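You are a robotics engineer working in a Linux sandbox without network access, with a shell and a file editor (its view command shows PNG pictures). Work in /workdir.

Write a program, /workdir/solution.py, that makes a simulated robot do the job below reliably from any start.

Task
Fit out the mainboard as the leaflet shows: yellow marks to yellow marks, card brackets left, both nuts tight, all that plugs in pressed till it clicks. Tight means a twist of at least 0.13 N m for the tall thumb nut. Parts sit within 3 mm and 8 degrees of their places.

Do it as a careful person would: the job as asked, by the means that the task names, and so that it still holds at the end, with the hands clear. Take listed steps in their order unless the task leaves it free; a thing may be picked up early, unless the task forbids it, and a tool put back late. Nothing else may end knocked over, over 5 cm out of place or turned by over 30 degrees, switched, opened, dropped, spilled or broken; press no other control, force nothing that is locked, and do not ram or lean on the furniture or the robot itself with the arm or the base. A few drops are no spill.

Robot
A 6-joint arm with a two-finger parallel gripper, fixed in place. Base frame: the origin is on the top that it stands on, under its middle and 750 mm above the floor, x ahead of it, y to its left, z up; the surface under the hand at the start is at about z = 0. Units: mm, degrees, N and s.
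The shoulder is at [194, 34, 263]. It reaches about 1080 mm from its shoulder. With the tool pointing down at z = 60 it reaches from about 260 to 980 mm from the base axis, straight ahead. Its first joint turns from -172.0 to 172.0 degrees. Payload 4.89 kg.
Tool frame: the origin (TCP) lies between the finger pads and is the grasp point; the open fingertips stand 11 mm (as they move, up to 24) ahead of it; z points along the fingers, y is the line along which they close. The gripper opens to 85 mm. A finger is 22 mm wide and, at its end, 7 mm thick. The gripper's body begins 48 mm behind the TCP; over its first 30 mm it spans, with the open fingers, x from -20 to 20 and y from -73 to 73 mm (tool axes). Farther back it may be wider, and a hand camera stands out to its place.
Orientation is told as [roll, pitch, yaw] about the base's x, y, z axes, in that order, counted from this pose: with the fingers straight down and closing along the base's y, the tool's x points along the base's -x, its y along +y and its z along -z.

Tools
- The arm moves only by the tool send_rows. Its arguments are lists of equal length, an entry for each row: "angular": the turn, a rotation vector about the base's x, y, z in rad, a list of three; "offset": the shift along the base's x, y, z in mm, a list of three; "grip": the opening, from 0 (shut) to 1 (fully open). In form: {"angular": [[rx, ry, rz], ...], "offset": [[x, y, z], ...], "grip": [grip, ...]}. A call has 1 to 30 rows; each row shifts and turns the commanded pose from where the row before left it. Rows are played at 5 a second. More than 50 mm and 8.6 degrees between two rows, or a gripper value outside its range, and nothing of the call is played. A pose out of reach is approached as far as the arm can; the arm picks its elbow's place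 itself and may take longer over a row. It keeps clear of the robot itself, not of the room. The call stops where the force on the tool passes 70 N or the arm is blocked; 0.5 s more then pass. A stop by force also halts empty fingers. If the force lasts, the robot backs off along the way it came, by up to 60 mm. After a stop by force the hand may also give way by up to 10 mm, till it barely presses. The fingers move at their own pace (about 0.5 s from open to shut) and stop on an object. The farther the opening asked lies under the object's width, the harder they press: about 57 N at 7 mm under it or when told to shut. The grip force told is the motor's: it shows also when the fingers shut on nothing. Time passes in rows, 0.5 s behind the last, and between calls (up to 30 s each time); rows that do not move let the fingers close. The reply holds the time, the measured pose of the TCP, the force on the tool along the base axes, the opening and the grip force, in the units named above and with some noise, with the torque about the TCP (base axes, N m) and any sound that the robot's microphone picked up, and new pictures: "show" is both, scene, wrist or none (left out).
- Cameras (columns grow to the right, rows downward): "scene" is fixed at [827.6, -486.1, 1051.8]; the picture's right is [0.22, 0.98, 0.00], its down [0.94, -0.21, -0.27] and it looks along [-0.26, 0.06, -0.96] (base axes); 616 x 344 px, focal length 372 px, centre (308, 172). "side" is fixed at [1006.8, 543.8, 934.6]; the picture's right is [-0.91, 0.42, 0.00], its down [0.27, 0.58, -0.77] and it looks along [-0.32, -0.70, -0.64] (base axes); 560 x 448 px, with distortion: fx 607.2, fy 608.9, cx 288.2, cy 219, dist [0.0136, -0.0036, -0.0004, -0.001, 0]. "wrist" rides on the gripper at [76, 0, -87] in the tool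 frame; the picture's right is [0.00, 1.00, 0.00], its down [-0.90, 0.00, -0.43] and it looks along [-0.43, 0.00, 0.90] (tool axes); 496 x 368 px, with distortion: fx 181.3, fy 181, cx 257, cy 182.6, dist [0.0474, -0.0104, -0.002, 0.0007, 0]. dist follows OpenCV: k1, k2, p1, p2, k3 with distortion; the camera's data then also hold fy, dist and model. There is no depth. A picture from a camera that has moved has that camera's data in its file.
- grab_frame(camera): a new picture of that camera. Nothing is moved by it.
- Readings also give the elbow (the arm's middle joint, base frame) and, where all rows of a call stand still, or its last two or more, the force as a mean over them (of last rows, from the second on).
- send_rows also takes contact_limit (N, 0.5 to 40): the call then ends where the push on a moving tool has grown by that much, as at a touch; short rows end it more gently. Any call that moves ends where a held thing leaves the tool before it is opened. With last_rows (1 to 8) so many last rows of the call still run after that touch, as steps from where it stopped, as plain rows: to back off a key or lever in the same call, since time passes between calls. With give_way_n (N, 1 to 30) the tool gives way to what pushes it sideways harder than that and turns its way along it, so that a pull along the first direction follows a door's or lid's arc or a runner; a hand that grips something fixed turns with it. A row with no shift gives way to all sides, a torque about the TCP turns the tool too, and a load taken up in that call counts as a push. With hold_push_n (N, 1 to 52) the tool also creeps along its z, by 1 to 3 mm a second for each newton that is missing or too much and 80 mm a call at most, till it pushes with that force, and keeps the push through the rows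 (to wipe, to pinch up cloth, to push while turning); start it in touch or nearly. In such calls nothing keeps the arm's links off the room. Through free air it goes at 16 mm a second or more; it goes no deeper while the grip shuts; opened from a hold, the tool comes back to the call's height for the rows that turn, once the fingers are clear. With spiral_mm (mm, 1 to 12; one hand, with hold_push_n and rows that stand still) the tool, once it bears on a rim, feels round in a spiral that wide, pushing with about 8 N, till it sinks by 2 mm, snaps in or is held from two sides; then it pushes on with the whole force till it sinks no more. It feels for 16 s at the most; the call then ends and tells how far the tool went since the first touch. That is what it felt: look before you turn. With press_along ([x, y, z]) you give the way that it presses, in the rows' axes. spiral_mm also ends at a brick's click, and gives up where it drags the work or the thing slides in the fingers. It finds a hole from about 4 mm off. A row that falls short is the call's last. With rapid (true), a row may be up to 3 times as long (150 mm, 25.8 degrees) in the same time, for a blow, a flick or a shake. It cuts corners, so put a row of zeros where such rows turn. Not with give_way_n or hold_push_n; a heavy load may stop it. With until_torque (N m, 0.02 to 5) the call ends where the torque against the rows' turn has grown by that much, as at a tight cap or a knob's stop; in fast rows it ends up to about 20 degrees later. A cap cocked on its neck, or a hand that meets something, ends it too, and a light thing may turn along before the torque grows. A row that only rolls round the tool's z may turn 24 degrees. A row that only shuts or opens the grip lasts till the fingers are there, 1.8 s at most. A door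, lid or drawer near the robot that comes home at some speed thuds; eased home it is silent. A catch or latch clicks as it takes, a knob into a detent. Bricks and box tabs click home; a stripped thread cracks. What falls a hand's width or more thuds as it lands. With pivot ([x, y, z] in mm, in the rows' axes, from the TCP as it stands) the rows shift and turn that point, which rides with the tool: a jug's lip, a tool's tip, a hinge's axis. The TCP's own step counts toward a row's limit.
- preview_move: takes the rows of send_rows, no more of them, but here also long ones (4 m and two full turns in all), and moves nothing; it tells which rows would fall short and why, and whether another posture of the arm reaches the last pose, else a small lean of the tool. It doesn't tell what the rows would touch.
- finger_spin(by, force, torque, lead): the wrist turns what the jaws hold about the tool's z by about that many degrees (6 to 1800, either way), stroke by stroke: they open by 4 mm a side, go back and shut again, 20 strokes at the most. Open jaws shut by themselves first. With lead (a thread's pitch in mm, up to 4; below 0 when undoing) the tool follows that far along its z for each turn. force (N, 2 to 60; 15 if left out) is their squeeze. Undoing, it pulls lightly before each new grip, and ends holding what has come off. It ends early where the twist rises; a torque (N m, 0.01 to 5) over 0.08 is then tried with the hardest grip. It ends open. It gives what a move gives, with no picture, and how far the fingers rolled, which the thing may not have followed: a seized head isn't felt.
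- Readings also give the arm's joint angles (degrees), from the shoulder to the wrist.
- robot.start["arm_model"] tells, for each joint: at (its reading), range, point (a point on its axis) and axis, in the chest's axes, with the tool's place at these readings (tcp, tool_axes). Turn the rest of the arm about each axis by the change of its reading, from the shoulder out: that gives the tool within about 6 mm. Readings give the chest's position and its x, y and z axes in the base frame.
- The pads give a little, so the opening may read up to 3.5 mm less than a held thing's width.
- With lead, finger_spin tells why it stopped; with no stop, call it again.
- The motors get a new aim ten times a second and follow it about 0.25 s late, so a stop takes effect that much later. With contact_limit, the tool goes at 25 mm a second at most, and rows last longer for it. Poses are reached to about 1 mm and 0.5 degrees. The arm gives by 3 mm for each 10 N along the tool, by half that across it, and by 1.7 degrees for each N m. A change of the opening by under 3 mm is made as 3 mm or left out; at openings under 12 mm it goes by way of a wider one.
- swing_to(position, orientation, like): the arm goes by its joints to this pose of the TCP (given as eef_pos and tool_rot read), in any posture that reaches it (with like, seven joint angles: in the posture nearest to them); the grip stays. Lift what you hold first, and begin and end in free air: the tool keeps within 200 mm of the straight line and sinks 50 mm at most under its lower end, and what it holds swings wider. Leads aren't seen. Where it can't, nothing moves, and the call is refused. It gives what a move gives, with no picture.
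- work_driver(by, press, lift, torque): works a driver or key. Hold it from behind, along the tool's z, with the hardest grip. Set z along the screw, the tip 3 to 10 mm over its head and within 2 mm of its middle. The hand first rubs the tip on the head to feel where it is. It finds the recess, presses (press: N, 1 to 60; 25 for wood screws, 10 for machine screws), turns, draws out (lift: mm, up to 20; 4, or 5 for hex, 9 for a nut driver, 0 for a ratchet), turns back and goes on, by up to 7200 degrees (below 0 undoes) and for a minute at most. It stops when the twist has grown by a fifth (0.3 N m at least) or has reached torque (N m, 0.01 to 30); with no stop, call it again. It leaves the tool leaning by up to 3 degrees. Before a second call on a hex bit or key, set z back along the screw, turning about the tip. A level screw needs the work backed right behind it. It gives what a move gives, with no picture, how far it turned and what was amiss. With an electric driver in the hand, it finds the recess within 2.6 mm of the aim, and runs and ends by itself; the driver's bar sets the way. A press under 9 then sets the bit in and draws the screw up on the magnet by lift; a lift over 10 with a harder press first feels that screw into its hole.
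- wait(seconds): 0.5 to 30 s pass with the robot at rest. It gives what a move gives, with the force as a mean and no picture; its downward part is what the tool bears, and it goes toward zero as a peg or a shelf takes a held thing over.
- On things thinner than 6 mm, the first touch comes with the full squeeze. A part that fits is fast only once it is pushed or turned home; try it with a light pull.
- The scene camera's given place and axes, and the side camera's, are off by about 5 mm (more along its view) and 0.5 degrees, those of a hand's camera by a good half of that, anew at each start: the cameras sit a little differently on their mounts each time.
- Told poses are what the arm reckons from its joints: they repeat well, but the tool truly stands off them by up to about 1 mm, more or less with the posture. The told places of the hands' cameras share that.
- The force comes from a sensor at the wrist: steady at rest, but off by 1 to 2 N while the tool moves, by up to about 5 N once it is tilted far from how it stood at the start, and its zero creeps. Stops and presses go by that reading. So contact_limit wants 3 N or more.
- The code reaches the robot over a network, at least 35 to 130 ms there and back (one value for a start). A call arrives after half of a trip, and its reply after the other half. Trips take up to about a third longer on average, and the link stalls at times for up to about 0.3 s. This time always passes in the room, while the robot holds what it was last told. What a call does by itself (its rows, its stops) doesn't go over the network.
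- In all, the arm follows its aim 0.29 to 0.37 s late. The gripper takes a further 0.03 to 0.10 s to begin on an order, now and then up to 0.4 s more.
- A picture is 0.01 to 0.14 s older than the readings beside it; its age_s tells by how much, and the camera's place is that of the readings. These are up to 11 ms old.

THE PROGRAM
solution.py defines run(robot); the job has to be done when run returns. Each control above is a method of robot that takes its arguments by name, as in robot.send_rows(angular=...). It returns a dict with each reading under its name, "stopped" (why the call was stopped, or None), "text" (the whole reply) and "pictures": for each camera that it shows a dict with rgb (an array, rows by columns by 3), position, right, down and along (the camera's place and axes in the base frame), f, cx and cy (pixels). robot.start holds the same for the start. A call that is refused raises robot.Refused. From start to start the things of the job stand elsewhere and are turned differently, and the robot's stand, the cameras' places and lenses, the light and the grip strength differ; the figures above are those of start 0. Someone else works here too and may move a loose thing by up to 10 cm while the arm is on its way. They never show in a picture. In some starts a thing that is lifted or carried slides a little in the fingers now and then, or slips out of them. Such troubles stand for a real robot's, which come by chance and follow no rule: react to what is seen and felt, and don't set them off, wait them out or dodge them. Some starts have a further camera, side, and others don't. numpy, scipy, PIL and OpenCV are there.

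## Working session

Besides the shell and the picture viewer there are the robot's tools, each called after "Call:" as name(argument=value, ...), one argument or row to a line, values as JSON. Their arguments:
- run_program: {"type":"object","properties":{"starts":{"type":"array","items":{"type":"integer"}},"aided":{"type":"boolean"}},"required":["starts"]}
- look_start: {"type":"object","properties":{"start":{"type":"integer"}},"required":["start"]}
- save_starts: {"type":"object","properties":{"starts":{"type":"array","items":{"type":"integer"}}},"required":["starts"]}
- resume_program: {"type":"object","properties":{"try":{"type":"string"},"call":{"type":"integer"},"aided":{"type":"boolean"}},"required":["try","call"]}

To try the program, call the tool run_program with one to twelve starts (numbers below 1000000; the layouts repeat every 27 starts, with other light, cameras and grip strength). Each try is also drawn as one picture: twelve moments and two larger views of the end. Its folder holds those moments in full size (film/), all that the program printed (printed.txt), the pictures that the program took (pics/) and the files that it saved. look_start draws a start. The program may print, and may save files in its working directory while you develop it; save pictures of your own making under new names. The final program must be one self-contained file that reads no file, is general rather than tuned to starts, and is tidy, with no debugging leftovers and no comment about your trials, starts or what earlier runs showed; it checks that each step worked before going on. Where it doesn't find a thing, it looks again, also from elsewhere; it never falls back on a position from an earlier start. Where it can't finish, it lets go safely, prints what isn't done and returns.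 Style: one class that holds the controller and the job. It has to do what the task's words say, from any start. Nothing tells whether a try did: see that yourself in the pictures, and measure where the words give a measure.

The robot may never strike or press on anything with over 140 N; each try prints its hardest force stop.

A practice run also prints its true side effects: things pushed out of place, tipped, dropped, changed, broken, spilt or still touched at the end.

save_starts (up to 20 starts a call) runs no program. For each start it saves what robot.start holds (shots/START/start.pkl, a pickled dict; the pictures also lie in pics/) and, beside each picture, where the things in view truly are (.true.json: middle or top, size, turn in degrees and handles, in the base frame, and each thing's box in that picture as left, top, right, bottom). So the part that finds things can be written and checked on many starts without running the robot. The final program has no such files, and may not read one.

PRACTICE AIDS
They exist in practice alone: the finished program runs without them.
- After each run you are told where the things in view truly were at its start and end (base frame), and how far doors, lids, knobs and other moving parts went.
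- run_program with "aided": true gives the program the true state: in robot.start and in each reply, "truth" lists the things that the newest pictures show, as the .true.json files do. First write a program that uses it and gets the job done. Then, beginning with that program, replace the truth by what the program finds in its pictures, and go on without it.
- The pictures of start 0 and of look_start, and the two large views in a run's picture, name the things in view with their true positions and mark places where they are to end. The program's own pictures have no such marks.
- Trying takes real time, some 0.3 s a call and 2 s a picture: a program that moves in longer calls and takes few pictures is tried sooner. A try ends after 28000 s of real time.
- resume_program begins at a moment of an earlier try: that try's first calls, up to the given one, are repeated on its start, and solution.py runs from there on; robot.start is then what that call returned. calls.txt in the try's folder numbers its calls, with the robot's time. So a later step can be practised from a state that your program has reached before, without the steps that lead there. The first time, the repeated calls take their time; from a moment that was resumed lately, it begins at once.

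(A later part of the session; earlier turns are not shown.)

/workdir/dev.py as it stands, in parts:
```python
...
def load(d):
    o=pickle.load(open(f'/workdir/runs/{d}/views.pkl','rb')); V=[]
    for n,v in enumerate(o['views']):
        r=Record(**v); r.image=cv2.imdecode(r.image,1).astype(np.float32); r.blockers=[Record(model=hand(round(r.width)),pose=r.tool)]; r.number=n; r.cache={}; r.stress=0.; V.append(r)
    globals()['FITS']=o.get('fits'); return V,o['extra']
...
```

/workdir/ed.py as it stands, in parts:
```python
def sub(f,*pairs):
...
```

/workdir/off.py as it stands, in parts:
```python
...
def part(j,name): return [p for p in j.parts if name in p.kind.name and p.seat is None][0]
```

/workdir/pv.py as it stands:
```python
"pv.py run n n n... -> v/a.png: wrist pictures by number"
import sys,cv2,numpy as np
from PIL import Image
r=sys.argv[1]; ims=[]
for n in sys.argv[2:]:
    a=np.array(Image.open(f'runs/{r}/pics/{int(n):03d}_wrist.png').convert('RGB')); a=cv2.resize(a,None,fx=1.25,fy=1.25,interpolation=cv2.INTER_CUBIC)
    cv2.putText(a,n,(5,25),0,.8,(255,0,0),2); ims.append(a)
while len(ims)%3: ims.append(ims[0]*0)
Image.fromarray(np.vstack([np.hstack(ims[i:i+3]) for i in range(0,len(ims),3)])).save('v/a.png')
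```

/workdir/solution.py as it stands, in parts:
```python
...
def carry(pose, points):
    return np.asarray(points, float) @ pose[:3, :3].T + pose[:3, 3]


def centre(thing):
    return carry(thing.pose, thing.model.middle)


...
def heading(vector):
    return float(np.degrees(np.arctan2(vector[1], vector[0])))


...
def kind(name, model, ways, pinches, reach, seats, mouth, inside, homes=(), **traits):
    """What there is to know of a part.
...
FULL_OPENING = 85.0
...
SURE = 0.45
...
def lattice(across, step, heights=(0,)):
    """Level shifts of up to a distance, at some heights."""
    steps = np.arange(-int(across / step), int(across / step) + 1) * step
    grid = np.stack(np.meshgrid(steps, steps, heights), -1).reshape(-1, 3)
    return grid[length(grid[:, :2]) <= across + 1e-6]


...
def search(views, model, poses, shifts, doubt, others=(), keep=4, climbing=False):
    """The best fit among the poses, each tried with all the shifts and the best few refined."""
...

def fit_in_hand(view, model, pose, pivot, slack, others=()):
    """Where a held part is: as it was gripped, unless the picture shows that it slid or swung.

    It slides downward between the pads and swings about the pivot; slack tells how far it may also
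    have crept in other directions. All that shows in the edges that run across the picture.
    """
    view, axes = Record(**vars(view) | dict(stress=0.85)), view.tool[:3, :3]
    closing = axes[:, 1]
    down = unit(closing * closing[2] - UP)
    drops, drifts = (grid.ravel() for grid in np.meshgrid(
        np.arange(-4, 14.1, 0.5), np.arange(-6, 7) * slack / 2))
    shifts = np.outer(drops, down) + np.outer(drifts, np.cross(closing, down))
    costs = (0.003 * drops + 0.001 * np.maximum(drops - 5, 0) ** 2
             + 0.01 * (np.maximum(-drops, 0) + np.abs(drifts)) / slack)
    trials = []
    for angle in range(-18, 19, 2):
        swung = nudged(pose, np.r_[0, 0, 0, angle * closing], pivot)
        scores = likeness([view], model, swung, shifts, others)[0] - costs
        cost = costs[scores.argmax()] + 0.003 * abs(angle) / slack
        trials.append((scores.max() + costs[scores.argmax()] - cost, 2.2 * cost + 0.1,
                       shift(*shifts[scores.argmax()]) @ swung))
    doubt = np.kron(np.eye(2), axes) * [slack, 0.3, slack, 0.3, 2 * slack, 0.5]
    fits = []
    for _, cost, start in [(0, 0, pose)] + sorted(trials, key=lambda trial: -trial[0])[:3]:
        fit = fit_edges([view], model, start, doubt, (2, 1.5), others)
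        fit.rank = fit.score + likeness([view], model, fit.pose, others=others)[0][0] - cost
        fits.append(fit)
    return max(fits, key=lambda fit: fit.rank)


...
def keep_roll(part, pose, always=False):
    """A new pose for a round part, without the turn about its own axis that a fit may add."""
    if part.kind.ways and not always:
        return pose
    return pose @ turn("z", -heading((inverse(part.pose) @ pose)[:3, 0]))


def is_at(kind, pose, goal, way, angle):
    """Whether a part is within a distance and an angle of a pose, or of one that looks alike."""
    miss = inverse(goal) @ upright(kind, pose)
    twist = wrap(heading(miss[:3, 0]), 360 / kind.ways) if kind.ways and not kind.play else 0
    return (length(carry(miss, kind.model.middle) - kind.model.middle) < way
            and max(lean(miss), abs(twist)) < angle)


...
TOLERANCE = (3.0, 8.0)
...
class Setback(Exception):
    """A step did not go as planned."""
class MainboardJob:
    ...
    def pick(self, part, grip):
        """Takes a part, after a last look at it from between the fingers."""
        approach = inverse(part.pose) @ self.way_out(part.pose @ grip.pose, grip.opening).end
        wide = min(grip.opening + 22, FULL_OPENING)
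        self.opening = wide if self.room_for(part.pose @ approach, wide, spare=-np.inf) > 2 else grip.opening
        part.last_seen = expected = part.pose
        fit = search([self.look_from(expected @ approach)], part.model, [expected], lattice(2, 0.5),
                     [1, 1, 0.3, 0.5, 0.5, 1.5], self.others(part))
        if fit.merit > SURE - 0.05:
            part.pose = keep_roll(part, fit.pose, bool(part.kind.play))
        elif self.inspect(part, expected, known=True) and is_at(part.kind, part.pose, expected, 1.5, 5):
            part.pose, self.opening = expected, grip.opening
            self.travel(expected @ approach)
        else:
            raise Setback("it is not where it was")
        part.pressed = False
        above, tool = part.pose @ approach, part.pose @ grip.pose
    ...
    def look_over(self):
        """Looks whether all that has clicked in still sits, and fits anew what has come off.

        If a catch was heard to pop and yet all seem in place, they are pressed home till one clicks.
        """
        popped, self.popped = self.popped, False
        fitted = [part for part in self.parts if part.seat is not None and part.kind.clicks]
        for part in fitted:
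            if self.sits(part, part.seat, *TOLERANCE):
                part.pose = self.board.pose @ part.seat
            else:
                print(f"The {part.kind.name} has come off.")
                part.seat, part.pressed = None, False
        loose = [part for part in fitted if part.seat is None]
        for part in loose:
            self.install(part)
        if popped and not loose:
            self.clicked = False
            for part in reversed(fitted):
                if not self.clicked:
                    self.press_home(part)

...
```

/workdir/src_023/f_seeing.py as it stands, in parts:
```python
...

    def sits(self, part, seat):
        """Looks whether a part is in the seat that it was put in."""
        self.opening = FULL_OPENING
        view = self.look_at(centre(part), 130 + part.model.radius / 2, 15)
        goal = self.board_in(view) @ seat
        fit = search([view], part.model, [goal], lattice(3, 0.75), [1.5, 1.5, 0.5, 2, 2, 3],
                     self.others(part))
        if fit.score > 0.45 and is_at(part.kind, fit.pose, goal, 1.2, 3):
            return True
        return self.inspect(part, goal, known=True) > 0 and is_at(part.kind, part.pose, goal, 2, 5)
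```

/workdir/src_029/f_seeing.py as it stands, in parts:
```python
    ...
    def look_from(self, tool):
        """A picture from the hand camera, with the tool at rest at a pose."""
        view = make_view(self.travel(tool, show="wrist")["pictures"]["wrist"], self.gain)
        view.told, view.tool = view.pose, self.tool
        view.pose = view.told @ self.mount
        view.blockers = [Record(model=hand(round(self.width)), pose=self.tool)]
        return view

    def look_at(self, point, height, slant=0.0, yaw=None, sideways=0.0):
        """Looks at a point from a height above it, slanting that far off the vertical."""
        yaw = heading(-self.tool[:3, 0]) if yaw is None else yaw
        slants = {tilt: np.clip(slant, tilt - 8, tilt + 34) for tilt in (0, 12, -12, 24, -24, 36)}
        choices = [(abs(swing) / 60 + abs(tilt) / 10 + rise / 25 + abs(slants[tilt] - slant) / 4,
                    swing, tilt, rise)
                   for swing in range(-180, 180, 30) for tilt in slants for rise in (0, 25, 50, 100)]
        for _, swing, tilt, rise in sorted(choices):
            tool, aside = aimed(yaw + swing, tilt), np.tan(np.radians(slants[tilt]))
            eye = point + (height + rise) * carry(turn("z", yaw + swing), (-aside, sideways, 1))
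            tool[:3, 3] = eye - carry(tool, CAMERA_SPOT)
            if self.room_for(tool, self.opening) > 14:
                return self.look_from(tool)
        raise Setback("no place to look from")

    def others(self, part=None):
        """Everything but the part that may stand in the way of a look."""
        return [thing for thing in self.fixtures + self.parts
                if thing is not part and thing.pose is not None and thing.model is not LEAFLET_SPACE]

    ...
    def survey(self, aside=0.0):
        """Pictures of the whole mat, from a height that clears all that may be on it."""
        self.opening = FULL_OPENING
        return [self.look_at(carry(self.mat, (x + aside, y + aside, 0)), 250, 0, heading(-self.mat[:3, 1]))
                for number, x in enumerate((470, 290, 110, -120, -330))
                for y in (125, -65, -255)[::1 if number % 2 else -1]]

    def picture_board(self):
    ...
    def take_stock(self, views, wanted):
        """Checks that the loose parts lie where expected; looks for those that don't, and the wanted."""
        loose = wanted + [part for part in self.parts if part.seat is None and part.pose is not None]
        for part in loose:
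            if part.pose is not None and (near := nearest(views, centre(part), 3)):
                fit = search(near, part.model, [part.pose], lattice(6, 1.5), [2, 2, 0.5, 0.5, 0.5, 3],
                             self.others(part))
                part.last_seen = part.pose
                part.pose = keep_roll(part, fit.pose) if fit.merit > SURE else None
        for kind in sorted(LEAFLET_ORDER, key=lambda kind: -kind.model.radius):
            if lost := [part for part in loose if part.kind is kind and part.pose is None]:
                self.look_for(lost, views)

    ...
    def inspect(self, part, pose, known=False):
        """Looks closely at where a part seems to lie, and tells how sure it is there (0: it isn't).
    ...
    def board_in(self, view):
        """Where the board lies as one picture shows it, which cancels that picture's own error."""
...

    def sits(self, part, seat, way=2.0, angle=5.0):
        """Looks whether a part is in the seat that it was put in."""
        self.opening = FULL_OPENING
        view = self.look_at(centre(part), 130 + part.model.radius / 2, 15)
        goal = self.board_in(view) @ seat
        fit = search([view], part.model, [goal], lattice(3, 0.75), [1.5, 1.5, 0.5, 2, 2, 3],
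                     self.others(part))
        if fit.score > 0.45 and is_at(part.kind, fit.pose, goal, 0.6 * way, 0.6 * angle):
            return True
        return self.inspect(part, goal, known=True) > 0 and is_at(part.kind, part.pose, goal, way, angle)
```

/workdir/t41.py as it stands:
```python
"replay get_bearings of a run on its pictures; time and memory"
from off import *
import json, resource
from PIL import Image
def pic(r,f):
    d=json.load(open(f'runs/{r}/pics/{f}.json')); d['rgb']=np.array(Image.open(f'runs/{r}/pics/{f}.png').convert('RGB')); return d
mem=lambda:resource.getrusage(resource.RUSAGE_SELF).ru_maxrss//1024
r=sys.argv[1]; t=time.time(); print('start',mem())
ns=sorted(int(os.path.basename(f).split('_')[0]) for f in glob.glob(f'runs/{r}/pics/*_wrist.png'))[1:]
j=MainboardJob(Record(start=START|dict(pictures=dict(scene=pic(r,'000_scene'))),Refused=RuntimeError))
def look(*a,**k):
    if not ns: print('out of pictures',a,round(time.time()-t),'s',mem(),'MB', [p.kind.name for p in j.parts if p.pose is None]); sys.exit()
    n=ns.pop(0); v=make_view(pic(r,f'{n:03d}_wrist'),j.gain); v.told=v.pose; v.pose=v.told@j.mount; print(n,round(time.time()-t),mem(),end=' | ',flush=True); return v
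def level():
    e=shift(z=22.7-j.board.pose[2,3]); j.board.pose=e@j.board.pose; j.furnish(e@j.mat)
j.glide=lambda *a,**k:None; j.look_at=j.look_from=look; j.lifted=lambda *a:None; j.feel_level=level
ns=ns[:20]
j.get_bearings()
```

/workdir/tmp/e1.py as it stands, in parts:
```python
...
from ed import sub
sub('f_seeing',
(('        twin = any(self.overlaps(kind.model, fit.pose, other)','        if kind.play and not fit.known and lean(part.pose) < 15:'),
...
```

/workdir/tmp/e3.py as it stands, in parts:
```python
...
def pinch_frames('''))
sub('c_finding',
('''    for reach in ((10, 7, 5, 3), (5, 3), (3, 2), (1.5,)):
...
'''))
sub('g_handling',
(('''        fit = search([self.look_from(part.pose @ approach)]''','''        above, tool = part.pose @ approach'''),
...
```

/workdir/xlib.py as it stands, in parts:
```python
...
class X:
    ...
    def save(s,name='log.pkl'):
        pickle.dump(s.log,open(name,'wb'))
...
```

```bash
cd /workdir; cat > tmp/e30.py <<'EOF'
from ed import sub
sub('c_finding',('''def fit_in_hand(view,''','''def confirms(fit, least=SURE):
    """Whether a fit bears out a part where it was expected. Clear edges do, where glare hides its colour."""
    return fit.merit > least or fit.score > 0.55 and fit.edges > 0.27


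def fit_in_hand(view,'''))
sub('f_seeing',
('''    def look_at(self, point, height, slant=0.0, yaw=None, sideways=0.0):
        """Looks at a point from a height above it, slanting that far off the vertical."""
''','''    def viewpoint(self, point, height, slant=0.0, yaw=None, sideways=0.0):
        """A free pose of the tool, if any, to see a point from a height, slanting that far off the vertical."""
'''),
('''                return self.look_from(tool)
        raise Setback("no place to look from")
''','''                return tool
        return None

    def look_at(self, point, height, slant=0.0, yaw=None, sideways=0.0):
        tool = self.viewpoint(point, height, slant, yaw, sideways)
        if tool is None:
            raise Setback("there is no place to look from")
        return self.look_from(tool)
'''),
('''        return [self.look_at(carry(self.mat, (x + aside, y + aside, 0)), 250, 0, heading(-self.mat[:3, 1]))
                for number, x in enumerate((470, 290, 110, -120, -330))
                for y in (125, -65, -255)[::1 if number % 2 else -1]]
''','''        tools = (self.viewpoint(carry(self.mat, (x + aside, y + aside, 0)), 250, 0, heading(-self.mat[:3, 1]))
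                 for number, x in enumerate((470, 290, 110, -120, -330))
                 for y in (125, -65, -255)[::1 if number % 2 else -1])
        return [self.look_from(tool) for tool in tools if tool is not None]
'''),
('keep_roll(part, fit.pose) if fit.merit > SURE else None','keep_roll(part, fit.pose) if confirms(fit) else None'),
)
s=open('src/f_seeing.py').read()
s=s[:s.index('    def sits(self')]+'''    def sits(self, part, seat):
        """Looks whether a part is in the seat that it was put in; more strictly, if it has no click to tell."""
        kind, self.opening = part.kind, FULL_OPENING
        at_a_glance, at_most = (TOLERANCE, TOLERANCE) if kind.clicks else ((1.2, 3.0), (2.0, 5.0))
        for slant, sideways in ((15, 0), (5, 0.3), (5, -0.3))[:3 if kind.clicks else 1]:
            view = self.look_at(centre(part), 130 + part.model.radius / 2, slant, sideways=sideways)
            goal = self.board_in(view) @ seat
            fit = search([view], part.model, [goal], lattice(3, 0.75), [1.5, 1.5, 0.5, 2, 2, 3],
                         self.others(part))
            if fit.score > 0.45 and is_at(kind, fit.pose, goal, *at_a_glance):
                return True
        return self.inspect(part, goal, known=True) > 0 and is_at(kind, part.pose, goal, *at_most)
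'''
open('src/f_seeing.py','w').write(s)
sub('g_handling',('if fit.merit > SURE - 0.05:','if confirms(fit, SURE - 0.05):'),('self.sits(part, part.seat, *TOLERANCE)','self.sits(part, part.seat)'))
EOF
PYTHONPATH=. python tmp/e30.py && ./build.sh && diff tmp/clean_029.py solution.py; awk 'length>120' solution.py; python -m pyflakes solution.py 2>&1 | head
export OMP_NUM_THREADS=1; (timeout 100 python -u t41.py 029_start282 > tmp/o1.txt 2>&1 & POP=0.02 TO=70 timeout 100 python fuzz.py 6 7 0.05 > tmp/o2.txt 2>&1; wait); tail -c 400 tmp/o1.txt; tail -15 tmp/o2.txt
```

```text
874a875,879
> def confirms(fit, least=SURE):
>     """Whether a fit bears out a part where it was expected. Clear edges do, where glare hides its colour."""
>     return fit.merit > least or fit.score > 0.55 and fit.edges > 0.27
> 
> 
1464,1465c1469,1470
<     def look_at(self, point, height, slant=0.0, yaw=None, sideways=0.0):
<         """Looks at a point from a height above it, slanting that far off the vertical."""
---
>     def viewpoint(self, point, height, slant=0.0, yaw=None, sideways=0.0):
>         """A free pose of the tool, if any, to see a point from a height, slanting that far off the vertical."""
1476,1477c1481,1488
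<                 return self.look_from(tool)
<         raise Setback("no place to look from")
---
>                 return tool
>         return None
> 
>     def look_at(self, point, height, slant=0.0, yaw=None, sideways=0.0):
>         tool = self.viewpoint(point, height, slant, yaw, sideways)
>         if tool is None:
>             raise Setback("there is no place to look from")
>         return self.look_from(tool)
1541,1543c1552,1555
<         return [self.look_at(carry(self.mat, (x + aside, y + aside, 0)), 250, 0, heading(-self.mat[:3, 1]))
<                 for number, x in enumerate((470, 290, 110, -120, -330))
<                 for y in (125, -65, -255)[::1 if number % 2 else -1]]
---
>         tools = (self.viewpoint(carry(self.mat, (x + aside, y + aside, 0)), 250, 0, heading(-self.mat[:3, 1]))
>                  for number, x in enumerate((470, 290, 110, -120, -330))
>                  for y in (125, -65, -255)[::1 if number % 2 else -1])
>         return [self.look_from(tool) for tool in tools if tool is not None]
1587c1599
<                 part.pose = keep_roll(part, fit.pose) if fit.merit > SURE else None
---
>                 part.pose = keep_roll(part, fit.pose) if confirms(fit) else None
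1780,1789c1792,1803
<     def sits(self, part, seat, way=2.0, angle=5.0):
<         """Looks whether a part is in the seat that it was put in."""
<         self.opening = FULL_OPENING
<         view = self.look_at(centre(part), 130 + part.model.radius / 2, 15)
<         goal = self.board_in(view) @ seat
<         fit = search([view], part.model, [goal], lattice(3, 0.75), [1.5, 1.5, 0.5, 2, 2, 3],
<                      self.others(part))
<         if fit.score > 0.45 and is_at(part.kind, fit.pose, goal, 0.6 * way, 0.6 * angle):
<             return True
<         return self.inspect(part, goal, known=True) > 0 and is_at(part.kind, part.pose, goal, way, angle)
---
>     def sits(self, part, seat):
>         """Looks whether a part is in the seat that it was put in; more strictly, if it has no click to tell."""
>         kind, self.opening = part.kind, FULL_OPENING
>         at_a_glance, at_most = (TOLERANCE, TOLERANCE) if kind.clicks else ((1.2, 3.0), (2.0, 5.0))
>         for slant, sideways in ((15, 0), (5, 0.3), (5, -0.3))[:3 if kind.clicks else 1]:
>             view = self.look_at(centre(part), 130 + part.model.radius / 2, slant, sideways=sideways)
>             goal = self.board_in(view) @ seat
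>             fit = search([view], part.model, [goal], lattice(3, 0.75), [1.5, 1.5, 0.5, 2, 2, 3],
>                          self.others(part))
>             if fit.score > 0.45 and is_at(kind, fit.pose, goal, *at_a_glance):
>                 return True
>         return self.inspect(part, goal, known=True) > 0 and is_at(kind, part.pose, goal, *at_most)
2004c2018
<         if fit.merit > SURE - 0.05:
---
>         if confirms(fit, SURE - 0.05):
2299c2313
<             if self.sits(part, part.seat, *TOLERANCE):
---
>             if self.sits(part, part.seat):
python3.13: No module named pyflakes
173 | 10 6 173 | 11 6 173 | 13 6 173 | 14 6 173 | 16 6 173 | 17 6 173 | 18 6 173 | 20 6 173 | 21 6 173 | 22 6 173 | 24 6 173 | 25 6 173 | 26 6 173 | 28 6 173 | 29 6 173 | 30 6 173 | 32 6 173 | 33 6 173 | out of pictures (array([ 658.171867  , -177.09855615,   22.85130258]), np.float64(146.60883284400288), 0) 25 s 340 MB ['spacer', 'spacer', 'thumb nut', 'chipset cooler', 'power switch', 'beeper']
thumb nut: [rise 30] ( the grip has the wrong width ) Setback with the thumb nut: the grip has the wrong width.
[rise 40] The thumb nut is fitted.
calls 150 rows 1044 7s
fan: The fan is fitted.
calls 163 rows 1113 2s
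memory stick: [rise 10] The memory stick is fitted.
calls 176 rows 1185 6s
memory stick: The memory stick is fitted.
calls 188 rows 1259 6s
memory stick: [rise 10] The memory stick is fitted.
calls 201 rows 1327 5s
Timeout (0:01:10)!
Thread 0x00007f78acb18780 (most recent call first):
  <invalid frame>
```

```bash
cd /workdir; cp -r src src_030; cp solution.py tmp/clean_030.py; export OMP_NUM_THREADS=1; python - <<'EOF'
import glob,json,os,numpy as np
r='029_start271'; ns=sorted(int(os.path.basename(f).split('_')[0]) for f in glob.glob(f'runs/{r}/pics/*_wrist.png'))
c=[n for n in ns if np.hypot(*(np.array(json.load(open(f'runs/{r}/pics/{n:03d}_wrist.json'))['position'][:2])-(570,-363)))<100]
print(ns[-1],c[-6:]); os.system(f'python pv.py {r} 603 {c[-2]} {c[-1]}')
EOF
```

```text
1225 [1208, 1209, 1210, 1211, 1213, 1221]
```

View /workdir/v/a.png

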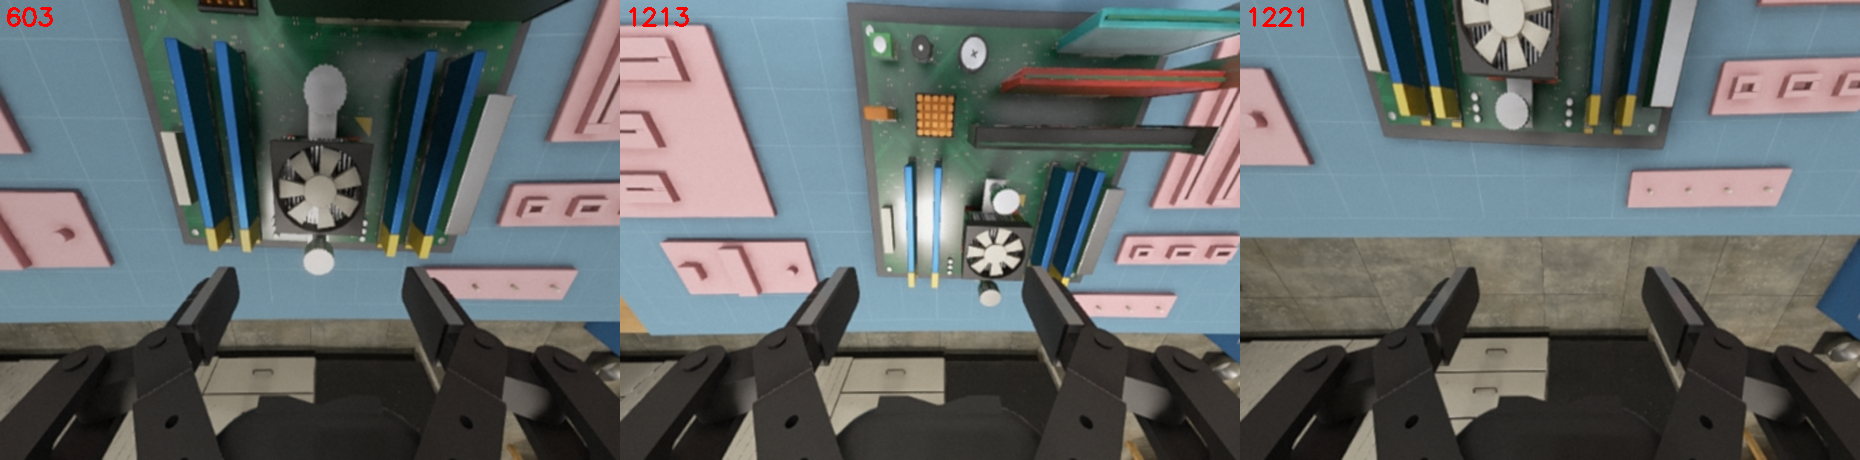

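Call:
run_program(
  starts=[282,297,298,302,309,310,311,314],
  aided=false,
)

```text
start 282: the program ran to its end; ended at 1729 s after 520 calls; force stops 0; side effects: none; picture: runs/030_start282/film.png
truly, at the start (base frame, mm): mainboard middle [486.0, -411.0, 28.0], turned -92.0 degrees; processor middle [611.0, -779.0, 26.0], turned -180.0 degrees; socket frame middle [611.0, -720.0, 27.0], turned 90.0 degrees; heat sink middle [681.0, -540.0, 22.0], turned -180.0 degrees; spacer middle [693.0, -293.0, 21.0], turned 71.0 degrees; spacer middle [733.0, -444.0, 13.0], turned 66.0 degrees; memory stick middle [451.0, -207.0, 32.0], turned 90.0 degrees; memory stick middle [451.0, -169.0, 32.0], turned 90.0 degrees; memory stick middle [451.0, -131.0, 32.0], turned 90.0 degrees; memory stick middle [451.0, -93.0, 32.0], turned 90.0 degrees; graphics card middle [396.0, -751.0, 52.0], turned 90.0 degrees; sound card middle [452.0, -763.0, 52.0], turned 90.0 degrees; network card middle [507.0, -783.0, 52.0], turned 90.0 degrees; beeper middle [651.0, -105.0, 13.0], turned 58.0 degrees; power switch middle [631.0, -62.0, 13.0], turned 86.0 degrees; boot stick middle [586.0, -135.0, 36.0], turned 90.0 degrees
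truly, at the end (base frame, mm): mainboard middle [487.0, -411.0, 28.0], turned -92.0 degrees; processor middle [543.0, -414.0, 28.0], turned -92.0 degrees; socket frame middle [542.0, -413.0, 26.0], turned -92.0 degrees; heat sink middle [543.0, -413.0, 46.0], turned -92.0 degrees; spacer middle [595.0, -415.0, 29.0], turned -22.0 degrees; spacer middle [490.0, -411.0, 29.0], turned -146.0 degrees; memory stick middle [536.0, -355.0, 41.0], turned -92.0 degrees; memory stick middle [537.0, -329.0, 41.0], turned -92.0 degrees; memory stick middle [533.0, -471.0, 41.0], turned -92.0 degrees; memory stick middle [532.0, -497.0, 41.0], turned -92.0 degrees; graphics card middle [442.0, -366.0, 61.0], turned -92.0 degrees; sound card middle [404.0, -352.0, 61.0], turned -91.0 degrees; network card middle [376.0, -331.0, 61.0], turned -92.0 degrees; beeper middle [380.0, -480.0, 33.0], turned -89.0 degrees; power switch middle [379.0, -512.0, 34.0], turned -92.0 degrees; boot stick middle [425.0, -515.0, 45.0], turned -92.0 degrees
The processor is fitted.
The spacer is fitted.
The spacer is fitted.
The socket frame is fitted.
The heat sink is fitted.
The thumb nut is fitted.
The thumb nut is fitted.
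The fan is fitted.
The memory stick is fitted.
The memory stick is fitted.
The memory stick is fitted.
The memory stick is fitted.
The coin cell is fitted.
Setback with the chipset cooler: stopped in row 13: the held thing left the tool; the commanded pose is now the measured one.
The chipset cooler is fitted.
The boot stick is fitted.
Setback with the power switch: it is not where it was.
The power switch is fitted.
The beeper is fitted.
The graphics card is fitted.
Setback with the sound card: stopped in row 3: the held thing left the tool; the commanded pose is now the measured one.
The sound card is fitted.
The network card is fitted.
The mainboard is fitted out.

start 297: the program ran to its end; ended at 1536 s after 468 calls; force stops 0; side effects: none; picture: runs/030_start297/film.png
truly, at the start (base frame, mm): mainboard middle [497.0, -402.0, 28.0], turned 90.0 degrees; processor middle [610.0, -732.0, 26.0], turned 180.0 degrees; socket frame middle [611.0, -673.0, 27.0], turned 90.0 degrees; heat sink middle [701.0, -481.0, 22.0], turned -161.0 degrees; spacer middle [584.0, -241.0, 13.0], turned -38.0 degrees; spacer middle [722.0, -227.0, 13.0], turned -156.0 degrees; memory stick middle [454.0, -159.0, 32.0], turned 90.0 degrees; memory stick middle [454.0, -121.0, 32.0], turned 90.0 degrees; memory stick middle [454.0, -83.0, 32.0], turned 90.0 degrees; memory stick middle [455.0, -45.0, 32.0], turned 90.0 degrees; graphics card middle [395.0, -702.0, 52.0], turned 90.0 degrees; sound card middle [451.0, -715.0, 52.0], turned 90.0 degrees; network card middle [506.0, -735.0, 52.0], turned 90.0 degrees; beeper middle [435.0, 14.0, 14.0], turned 97.0 degrees; power switch middle [514.0, 26.0, 13.0], turned -71.0 degrees; boot stick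 middle [589.0, -88.0, 36.0], turned 90.0 degrees
truly, at the end (base frame, mm): mainboard middle [498.0, -403.0, 28.0], turned 90.0 degrees; processor middle [442.0, -403.0, 28.0], turned 90.0 degrees; socket frame middle [442.0, -402.0, 26.0], turned 89.0 degrees; heat sink middle [442.0, -402.0, 46.0], turned -91.0 degrees; spacer middle [494.0, -403.0, 29.0], turned 83.0 degrees; spacer middle [390.0, -402.0, 29.0], turned -37.0 degrees; memory stick middle [449.0, -460.0, 41.0], turned 89.0 degrees; memory stick middle [449.0, -486.0, 41.0], turned 89.0 degrees; memory stick middle [450.0, -344.0, 41.0], turned 90.0 degrees; memory stick middle [450.0, -318.0, 41.0], turned 89.0 degrees; graphics card middle [543.0, -447.0, 61.0], turned 90.0 degrees; sound card middle [582.0, -460.0, 61.0], turned 90.0 degrees; network card middle [610.0, -480.0, 61.0], turned 89.0 degrees; beeper middle [602.0, -332.0, 33.0], turned 91.0 degrees; power switch middle [603.0, -300.0, 34.0], turned -90.0 degrees; boot stick middle [557.0, -297.0, 45.0], turned 90.0 degrees
The processor is fitted.
The spacer is fitted.
The spacer is fitted.
The socket frame is fitted.
The heat sink is fitted.
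The thumb nut is fitted.
The thumb nut is fitted.
The fan is fitted.
The memory stick is fitted.
The memory stick is fitted.
The memory stick is fitted.
The memory stick is fitted.
The coin cell is fitted.
The chipset cooler is fitted.
The boot stick is fitted.
The power switch is fitted.
The beeper is fitted.
The graphics card is fitted.
The sound card is fitted.
The network card is fitted.
The mainboard is fitted out.

start 298: the program ran to its end; ended at 1743 s after 545 calls; force stops 0; side effects: none; picture: runs/030_start298/film.png
truly, at the start (base frame, mm): mainboard middle [545.0, -363.0, 28.0], turned -92.0 degrees; processor middle [661.0, -729.0, 26.0], turned -180.0 degrees; socket frame middle [661.0, -670.0, 27.0], turned 90.0 degrees; heat sink middle [731.0, -490.0, 22.0], turned -180.0 degrees; spacer middle [713.0, -296.0, 13.0], turned 120.0 degrees; spacer middle [767.0, -256.0, 13.0], turned -151.0 degrees; memory stick middle [501.0, -157.0, 32.0], turned 90.0 degrees; memory stick middle [501.0, -119.0, 32.0], turned 90.0 degrees; memory stick middle [501.0, -81.0, 32.0], turned 90.0 degrees; memory stick middle [501.0, -43.0, 32.0], turned 90.0 degrees; graphics card middle [446.0, -701.0, 52.0], turned 90.0 degrees; sound card middle [502.0, -713.0, 52.0], turned 90.0 degrees; network card middle [557.0, -733.0, 52.0], turned 90.0 degrees; beeper middle [684.0, 8.0, 13.0], turned 121.0 degrees; power switch middle [575.0, 79.0, 11.0], turned -134.0 degrees; boot stick middle [636.0, -85.0, 36.0], turned 90.0 degrees
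truly, at the end (base frame, mm): mainboard middle [545.0, -363.0, 28.0], turned -92.0 degrees; processor middle [601.0, -366.0, 28.0], turned -92.0 degrees; socket frame middle [601.0, -366.0, 26.0], turned -93.0 degrees; heat sink middle [601.0, -365.0, 46.0], turned -92.0 degrees; spacer middle [548.0, -364.0, 29.0], turned 28.0 degrees; spacer middle [653.0, -368.0, 29.0], turned -2.0 degrees; memory stick middle [595.0, -307.0, 41.0], turned -92.0 degrees; memory stick middle [596.0, -281.0, 41.0], turned -93.0 degrees; memory stick middle [590.0, -423.0, 41.0], turned -93.0 degrees; memory stick middle [589.0, -449.0, 41.0], turned -92.0 degrees; graphics card middle [501.0, -317.0, 61.0], turned -92.0 degrees; sound card middle [462.0, -303.0, 61.0], turned -92.0 degrees; network card middle [435.0, -282.0, 61.0], turned -92.0 degrees; beeper middle [438.0, -431.0, 33.0], turned -94.0 degrees; power switch middle [437.0, -463.0, 34.0], turned -92.0 degrees; boot stick middle [483.0, -467.0, 45.0], turned -93.0 degrees
The processor is fitted.
The spacer is fitted.
The spacer is fitted.
The socket frame is fitted.
The heat sink is fitted.
The thumb nut is fitted.
The thumb nut is fitted.
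The fan is fitted.
The memory stick is fitted.
The memory stick is fitted.
The memory stick is fitted.
The memory stick is fitted.
The coin cell is fitted.
The chipset cooler is fitted.
Setback with the boot stick: it is not home.
The boot stick is fitted.
The power switch is fitted.
The beeper is fitted.
The graphics card is fitted.
The sound card is fitted.
The network card is fitted.
The mainboard is fitted out.

start 302: the program ran to its end; ended at 1433 s after 465 calls; force stops 0; side effects: none; picture: runs/030_start302/film.png
truly, at the start (base frame, mm): mainboard middle [546.0, -400.0, 28.0], turned 90.0 degrees; processor middle [661.0, -729.0, 26.0], turned -180.0 degrees; socket frame middle [661.0, -670.0, 27.0], turned 90.0 degrees; heat sink middle [731.0, -490.0, 22.0], turned -180.0 degrees; spacer middle [740.0, -197.0, 21.0], turned 63.0 degrees; spacer middle [639.0, -237.0, 13.0], turned 84.0 degrees; memory stick middle [501.0, -157.0, 32.0], turned 90.0 degrees; memory stick middle [501.0, -119.0, 32.0], turned 90.0 degrees; memory stick middle [501.0, -81.0, 32.0], turned 90.0 degrees; memory stick middle [501.0, -43.0, 32.0], turned 90.0 degrees; graphics card middle [446.0, -701.0, 52.0], turned 90.0 degrees; sound card middle [502.0, -713.0, 52.0], turned 90.0 degrees; network card middle [557.0, -733.0, 52.0], turned 90.0 degrees; beeper middle [781.0, -72.0, 13.0], turned 53.0 degrees; power switch middle [703.0, 32.0, 13.0], turned 108.0 degrees; boot stick middle [636.0, -85.0, 36.0], turned 90.0 degrees
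truly, at the end (base frame, mm): mainboard middle [547.0, -400.0, 28.0], turned 90.0 degrees; processor middle [490.0, -400.0, 28.0], turned 90.0 degrees; socket frame middle [491.0, -400.0, 26.0], turned 90.0 degrees; heat sink middle [490.0, -399.0, 46.0], turned 90.0 degrees; spacer middle [439.0, -400.0, 29.0], turned -147.0 degrees; spacer middle [543.0, -400.0, 29.0], turned -124.0 degrees; memory stick middle [499.0, -458.0, 41.0], turned 90.0 degrees; memory stick middle [499.0, -484.0, 41.0], turned 90.0 degrees; memory stick middle [499.0, -342.0, 41.0], turned 90.0 degrees; memory stick middle [499.0, -316.0, 41.0], turned 90.0 degrees; graphics card middle [593.0, -444.0, 61.0], turned 90.0 degrees; sound card middle [632.0, -456.0, 61.0], turned 90.0 degrees; network card middle [660.0, -476.0, 61.0], turned 90.0 degrees; beeper middle [651.0, -328.0, 33.0], turned -91.0 degrees; power switch middle [651.0, -296.0, 34.0], turned 91.0 degrees; boot stick middle [605.0, -294.0, 45.0], turned 90.0 degrees
The processor is fitted.
The spacer is fitted.
The spacer is fitted.
The socket frame is fitted.
The heat sink is fitted.
The thumb nut is fitted.
The thumb nut is fitted.
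The fan is fitted.
The memory stick is fitted.
The memory stick is fitted.
The memory stick is fitted.
The memory stick is fitted.
The coin cell is fitted.
The chipset cooler is fitted.
The boot stick is fitted.
The power switch is fitted.
The beeper is fitted.
The graphics card is fitted.
The sound card is fitted.
The network card is fitted.
The mainboard is fitted out.

start 309: the program ran to its end; ended at 1497 s after 456 calls; force stops 0; side effects: none; picture: runs/030_start309/film.png
truly, at the start (base frame, mm): mainboard middle [486.0, -411.0, 28.0], turned -92.0 degrees; processor middle [611.0, -779.0, 26.0], turned -180.0 degrees; socket frame middle [611.0, -720.0, 27.0], turned 90.0 degrees; heat sink middle [681.0, -540.0, 22.0], turned -180.0 degrees; spacer middle [693.0, -293.0, 21.0], turned 71.0 degrees; spacer middle [733.0, -444.0, 13.0], turned 66.0 degrees; memory stick middle [451.0, -207.0, 32.0], turned 90.0 degrees; memory stick middle [451.0, -169.0, 32.0], turned 90.0 degrees; memory stick middle [451.0, -131.0, 32.0], turned 90.0 degrees; memory stick middle [451.0, -93.0, 32.0], turned 90.0 degrees; graphics card middle [396.0, -751.0, 52.0], turned 90.0 degrees; sound card middle [452.0, -763.0, 52.0], turned 90.0 degrees; network card middle [507.0, -783.0, 52.0], turned 90.0 degrees; beeper middle [651.0, -105.0, 13.0], turned 58.0 degrees; power switch middle [631.0, -62.0, 13.0], turned 86.0 degrees; boot stick middle [586.0, -135.0, 36.0], turned 90.0 degrees
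truly, at the end (base frame, mm): mainboard middle [486.0, -411.0, 28.0], turned -92.0 degrees; processor middle [542.0, -413.0, 28.0], turned -92.0 degrees; socket frame middle [542.0, -414.0, 26.0], turned -92.0 degrees; heat sink middle [543.0, -413.0, 46.0], turned -92.0 degrees; spacer middle [594.0, -415.0, 29.0], turned -20.0 degrees; spacer middle [490.0, -411.0, 29.0], turned -26.0 degrees; memory stick middle [536.0, -355.0, 41.0], turned -92.0 degrees; memory stick middle [537.0, -329.0, 41.0], turned -92.0 degrees; memory stick middle [532.0, -471.0, 41.0], turned -92.0 degrees; memory stick middle [531.0, -497.0, 41.0], turned -92.0 degrees; graphics card middle [442.0, -366.0, 61.0], turned -92.0 degrees; sound card middle [403.0, -352.0, 61.0], turned -92.0 degrees; network card middle [376.0, -331.0, 61.0], turned -92.0 degrees; beeper middle [380.0, -480.0, 35.0], turned 89.0 degrees; power switch middle [379.0, -512.0, 34.0], turned -92.0 degrees; boot stick middle [424.0, -515.0, 45.0], turned -92.0 degrees
The processor is fitted.
The spacer is fitted.
The spacer is fitted.
The socket frame is fitted.
The heat sink is fitted.
The thumb nut is fitted.
The thumb nut is fitted.
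The fan is fitted.
The memory stick is fitted.
The memory stick is fitted.
The memory stick is fitted.
The memory stick is fitted.
The coin cell is fitted.
The chipset cooler is fitted.
The boot stick is fitted.
The power switch is fitted.
The beeper is fitted.
The graphics card is fitted.
The sound card is fitted.
The network card is fitted.
The mainboard is fitted out.

start 310: the program ran to its end; ended at 1474 s after 463 calls; force stops 0; side effects: none; picture: runs/030_start310/film.png
truly, at the start (base frame, mm): mainboard middle [546.0, -400.0, 28.0], turned 90.0 degrees; processor middle [661.0, -729.0, 26.0], turned 180.0 degrees; socket frame middle [661.0, -670.0, 27.0], turned 90.0 degrees; heat sink middle [731.0, -490.0, 22.0], turned 180.0 degrees; spacer middle [588.0, -223.0, 13.0], turned -87.0 degrees; spacer middle [547.0, -205.0, 13.0], turned -65.0 degrees; memory stick middle [501.0, -157.0, 32.0], turned 90.0 degrees; memory stick middle [501.0, -119.0, 32.0], turned 90.0 degrees; memory stick middle [501.0, -81.0, 32.0], turned 90.0 degrees; memory stick middle [501.0, -43.0, 32.0], turned 90.0 degrees; graphics card middle [446.0, -701.0, 52.0], turned 90.0 degrees; sound card middle [502.0, -713.0, 52.0], turned 90.0 degrees; network card middle [557.0, -733.0, 52.0], turned 90.0 degrees; beeper middle [635.0, -36.0, 14.0], turned -103.0 degrees; power switch middle [644.0, 69.0, 10.0], turned -36.0 degrees; boot stick middle [636.0, -85.0, 36.0], turned 90.0 degrees
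truly, at the end (base frame, mm): mainboard middle [547.0, -400.0, 28.0], turned 90.0 degrees; processor middle [491.0, -400.0, 28.0], turned 90.0 degrees; socket frame middle [491.0, -400.0, 26.0], turned 90.0 degrees; heat sink middle [491.0, -400.0, 46.0], turned 90.0 degrees; spacer middle [542.0, -400.0, 29.0], turned -149.0 degrees; spacer middle [439.0, -400.0, 29.0], turned 54.0 degrees; memory stick middle [499.0, -458.0, 41.0], turned 90.0 degrees; memory stick middle [499.0, -484.0, 41.0], turned 90.0 degrees; memory stick middle [499.0, -342.0, 41.0], turned 90.0 degrees; memory stick middle [499.0, -316.0, 41.0], turned 90.0 degrees; graphics card middle [593.0, -444.0, 61.0], turned 90.0 degrees; sound card middle [632.0, -457.0, 61.0], turned 90.0 degrees; network card middle [660.0, -477.0, 61.0], turned 90.0 degrees; beeper middle [651.0, -328.0, 33.0], turned -90.0 degrees; power switch middle [651.0, -296.0, 34.0], turned -90.0 degrees; boot stick middle [605.0, -294.0, 45.0], turned 90.0 degrees
The processor is fitted.
The spacer is fitted.
The spacer is fitted.
The socket frame is fitted.
The heat sink is fitted.
The thumb nut is fitted.
The thumb nut is fitted.
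The fan is fitted.
The memory stick is fitted.
The memory stick is fitted.
The memory stick is fitted.
The memory stick is fitted.
The coin cell is fitted.
The chipset cooler is fitted.
The boot stick is fitted.
Setback with the power switch: it is not where it was.
Setback with the power switch: it left the fingers.
The power switch is fitted.
The beeper is fitted.
The graphics card is fitted.
The sound card is fitted.
The network card is fitted.
The mainboard is fitted out.

start 311: the program ran to its end; ended at 1370 s after 424 calls; force stops 0; side effects: none; picture: runs/030_start311/film.png
truly, at the start (base frame, mm): mainboard middle [496.0, -350.0, 28.0], turned 90.0 degrees; processor middle [611.0, -679.0, 26.0], turned -180.0 degrees; socket frame middle [611.0, -620.0, 27.0], turned 90.0 degrees; heat sink middle [681.0, -440.0, 22.0], turned -180.0 degrees; spacer middle [405.0, -185.0, 13.0], turned 49.0 degrees; spacer middle [723.0, -352.0, 13.0], turned -56.0 degrees; memory stick middle [451.0, -107.0, 32.0], turned 90.0 degrees; memory stick middle [451.0, -69.0, 32.0], turned 90.0 degrees; memory stick middle [451.0, -31.0, 32.0], turned 90.0 degrees; memory stick middle [451.0, 7.0, 32.0], turned 90.0 degrees; graphics card middle [396.0, -651.0, 52.0], turned 90.0 degrees; sound card middle [452.0, -663.0, 52.0], turned 90.0 degrees; network card middle [507.0, -683.0, 52.0], turned 90.0 degrees; beeper middle [423.0, 74.0, 13.0], turned 66.0 degrees; power switch middle [610.0, 125.0, 7.0], turned 48.0 degrees; boot stick middle [586.0, -35.0, 36.0], turned 90.0 degrees
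truly, at the end (base frame, mm): mainboard middle [496.0, -349.0, 28.0], turned 90.0 degrees; processor middle [440.0, -349.0, 28.0], turned 90.0 degrees; socket frame middle [440.0, -349.0, 26.0], turned 90.0 degrees; heat sink middle [440.0, -349.0, 46.0], turned 90.0 degrees; spacer middle [389.0, -349.0, 29.0], turned -12.0 degrees; spacer middle [493.0, -349.0, 29.0], turned -119.0 degrees; memory stick middle [448.0, -407.0, 41.0], turned 90.0 degrees; memory stick middle [448.0, -433.0, 41.0], turned 90.0 degrees; memory stick middle [449.0, -291.0, 41.0], turned 90.0 degrees; memory stick middle [449.0, -265.0, 41.0], turned 90.0 degrees; graphics card middle [542.0, -393.0, 61.0], turned 90.0 degrees; sound card middle [581.0, -406.0, 61.0], turned 90.0 degrees; network card middle [609.0, -426.0, 61.0], turned 90.0 degrees; beeper middle [601.0, -278.0, 33.0], turned 86.0 degrees; power switch middle [601.0, -246.0, 34.0], turned 90.0 degrees; boot stick middle [555.0, -244.0, 45.0], turned 90.0 degrees
The processor is fitted.
The spacer is fitted.
The spacer is fitted.
The socket frame is fitted.
The heat sink is fitted.
The thumb nut is fitted.
The thumb nut is fitted.
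The fan is fitted.
The memory stick is fitted.
The memory stick is fitted.
The memory stick is fitted.
The memory stick is fitted.
The coin cell is fitted.
The chipset cooler is fitted.
The boot stick is fitted.
The power switch is fitted.
The beeper is fitted.
The graphics card is fitted.
The sound card is fitted.
The network card is fitted.
The mainboard is fitted out.

start 314: the program ran to its end; ended at 1453 s after 456 calls; force stops 0; side effects: none; picture: runs/030_start314/film.png
truly, at the start (base frame, mm): mainboard middle [496.0, -450.0, 28.0], turned 90.0 degrees; processor middle [611.0, -779.0, 26.0], turned 180.0 degrees; socket frame middle [611.0, -720.0, 27.0], turned 90.0 degrees; heat sink middle [707.0, -517.0, 22.0], turned -171.0 degrees; spacer middle [712.0, -266.0, 12.0], turned 92.0 degrees; spacer middle [516.0, -269.0, 13.0], turned 178.0 degrees; memory stick middle [451.0, -207.0, 32.0], turned 90.0 degrees; memory stick middle [451.0, -169.0, 32.0], turned 90.0 degrees; memory stick middle [451.0, -131.0, 32.0], turned 90.0 degrees; memory stick middle [451.0, -93.0, 32.0], turned 90.0 degrees; graphics card middle [396.0, -751.0, 52.0], turned 90.0 degrees; sound card middle [452.0, -763.0, 52.0], turned 90.0 degrees; network card middle [507.0, -783.0, 52.0], turned 90.0 degrees; beeper middle [547.0, -15.0, 13.0], turned 133.0 degrees; power switch middle [652.0, 8.0, 13.0], turned 101.0 degrees; boot stick middle [586.0, -135.0, 36.0], turned 90.0 degrees
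truly, at the end (base frame, mm): mainboard middle [496.0, -450.0, 28.0], turned 90.0 degrees; processor middle [440.0, -451.0, 28.0], turned 90.0 degrees; socket frame middle [440.0, -450.0, 26.0], turned 90.0 degrees; heat sink middle [440.0, -450.0, 46.0], turned -90.0 degrees; spacer middle [387.0, -451.0, 29.0], turned -112.0 degrees; spacer middle [492.0, -451.0, 29.0], turned 116.0 degrees; memory stick middle [448.0, -508.0, 41.0], turned 90.0 degrees; memory stick middle [448.0, -534.0, 41.0], turned 90.0 degrees; memory stick middle [448.0, -392.0, 41.0], turned 90.0 degrees; memory stick middle [448.0, -366.0, 41.0], turned 90.0 degrees; graphics card middle [542.0, -494.0, 61.0], turned 90.0 degrees; sound card middle [581.0, -506.0, 61.0], turned 90.0 degrees; network card middle [609.0, -526.0, 61.0], turned 90.0 degrees; beeper middle [600.0, -379.0, 33.0], turned -89.0 degrees; power switch middle [600.0, -346.0, 34.0], turned 90.0 degrees; boot stick middle [554.0, -344.0, 45.0], turned 90.0 degrees
The processor is fitted.
The spacer is fitted.
The spacer is fitted.
The socket frame is fitted.
The heat sink is fitted.
The thumb nut is fitted.
The thumb nut is fitted.
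The fan is fitted.
The memory stick is fitted.
The memory stick is fitted.
The memory stick is fitted.
The memory stick is fitted.
The coin cell is fitted.
The chipset cooler is fitted.
The boot stick is fitted.
The power switch is fitted.
The beeper is fitted.
The graphics card is fitted.
The sound card is fitted.
The network card is fitted.
The mainboard is fitted out.
```

```bash
cd /workdir; cmp solution.py runs/030_start309/solution.py && echo same; export OMP_NUM_THREADS=1; python - <<'EOF'
import glob,cv2,numpy as np,os
from PIL import Image
runs=[282,297,298,302,309,310,311,314]
for k in range(2):
    cols=[]
    for r in runs[4*k:4*k+4]:
        fs=sorted(glob.glob(f'runs/030_start{r}/pics/*_wrist.png'),key=lambda f:int(os.path.basename(f).split('_')[0]))
        t=np.vstack([cv2.resize(np.array(Image.open(f).convert('RGB'))[0:290,70:440],(520,408),interpolation=cv2.INTER_CUBIC) for f in (fs[-15],fs[-13],fs[-4])])
        cv2.putText(t,str(r),(5,25),0,.8,(255,0,0),2); cols.append(t)
    Image.fromarray(np.hstack(cols)).save(f'v/e{k}.png')
EOF
tail -75 runs/030_start309/calls.txt | head -45; ls runs/030_start309/pics | grep wrist.png | tail -42 | tr '\n' ' '; grep -n "click" src/e_motion.py
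```

```text
same
382 1345.3 s send_rows
383 1346.8 s send_rows
384 1347.7 s send_rows
385 1351.1 s send_rows
386 1354.1 s send_rows
387 1356.1 s send_rows
388 1357.0 s send_rows
389 1358.2 s send_rows
390 1360.2 s send_rows
391 1361.1 s send_rows
392 1362.0 s send_rows
393 1363.3 s send_rows
394 1364.8 s send_rows
395 1370.1 s send_rows
396 1373.0 s send_rows
397 1374.3 s send_rows
398 1375.6 s send_rows
399 1382.4 s send_rows
400 1383.8 s send_rows
401 1384.8 s send_rows
402 1385.9 s send_rows
403 1386.9 s send_rows
404 1388.8 s send_rows
405 1406.0 s send_rows
406 1406.9 s send_rows
407 1408.8 s send_rows
408 1409.6 s send_rows
409 1411.5 s send_rows
410 1412.3 s send_rows
411 1414.4 s send_rows
412 1415.9 s send_rows
413 1416.8 s send_rows
414 1420.0 s send_rows
415 1422.9 s send_rows
416 1424.9 s send_rows
417 1425.8 s send_rows
418 1426.9 s send_rows
419 1429.0 s send_rows
420 1429.8 s send_rows
421 1430.7 s send_rows
422 1432.2 s send_rows
423 1433.8 s send_rows
424 1439.8 s send_rows
425 1442.8 s send_rows
426 1444.0 s send_rows
360_wrist.png 365_wrist.png 366_wrist.png 367_wrist.png 368_wrist.png 372_wrist.png 381_wrist.png 382_wrist.png 383_wrist.png 387_wrist.png 392_wrist.png 393_wrist.png 394_wrist.png 395_wrist.png 399_wrist.png 412_wrist.png 413_wrist.png 414_wrist.png 418_wrist.png 441_wrist.png 442_wrist.png 443_wrist.png 447_wrist.png 471_wrist.png 472_wrist.png 473_wrist.png 478_wrist.png 490_wrist.png 491_wrist.png 492_wrist.png 493_wrist.png 494_wrist.png 495_wrist.png 496_wrist.png 497_wrist.png 498_wrist.png 500_wrist.png 501_wrist.png 502_wrist.png 503_wrist.png 504_wrist.png 505_wrist.png 37:        self.clicked = self.popped = False
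48:        self.clicked |= any(sound in str(reading.get("heard")) for sound in ("snap", "click"))
117:        if force > HARDEST_PUSH + 3 and not self.clicked:
```

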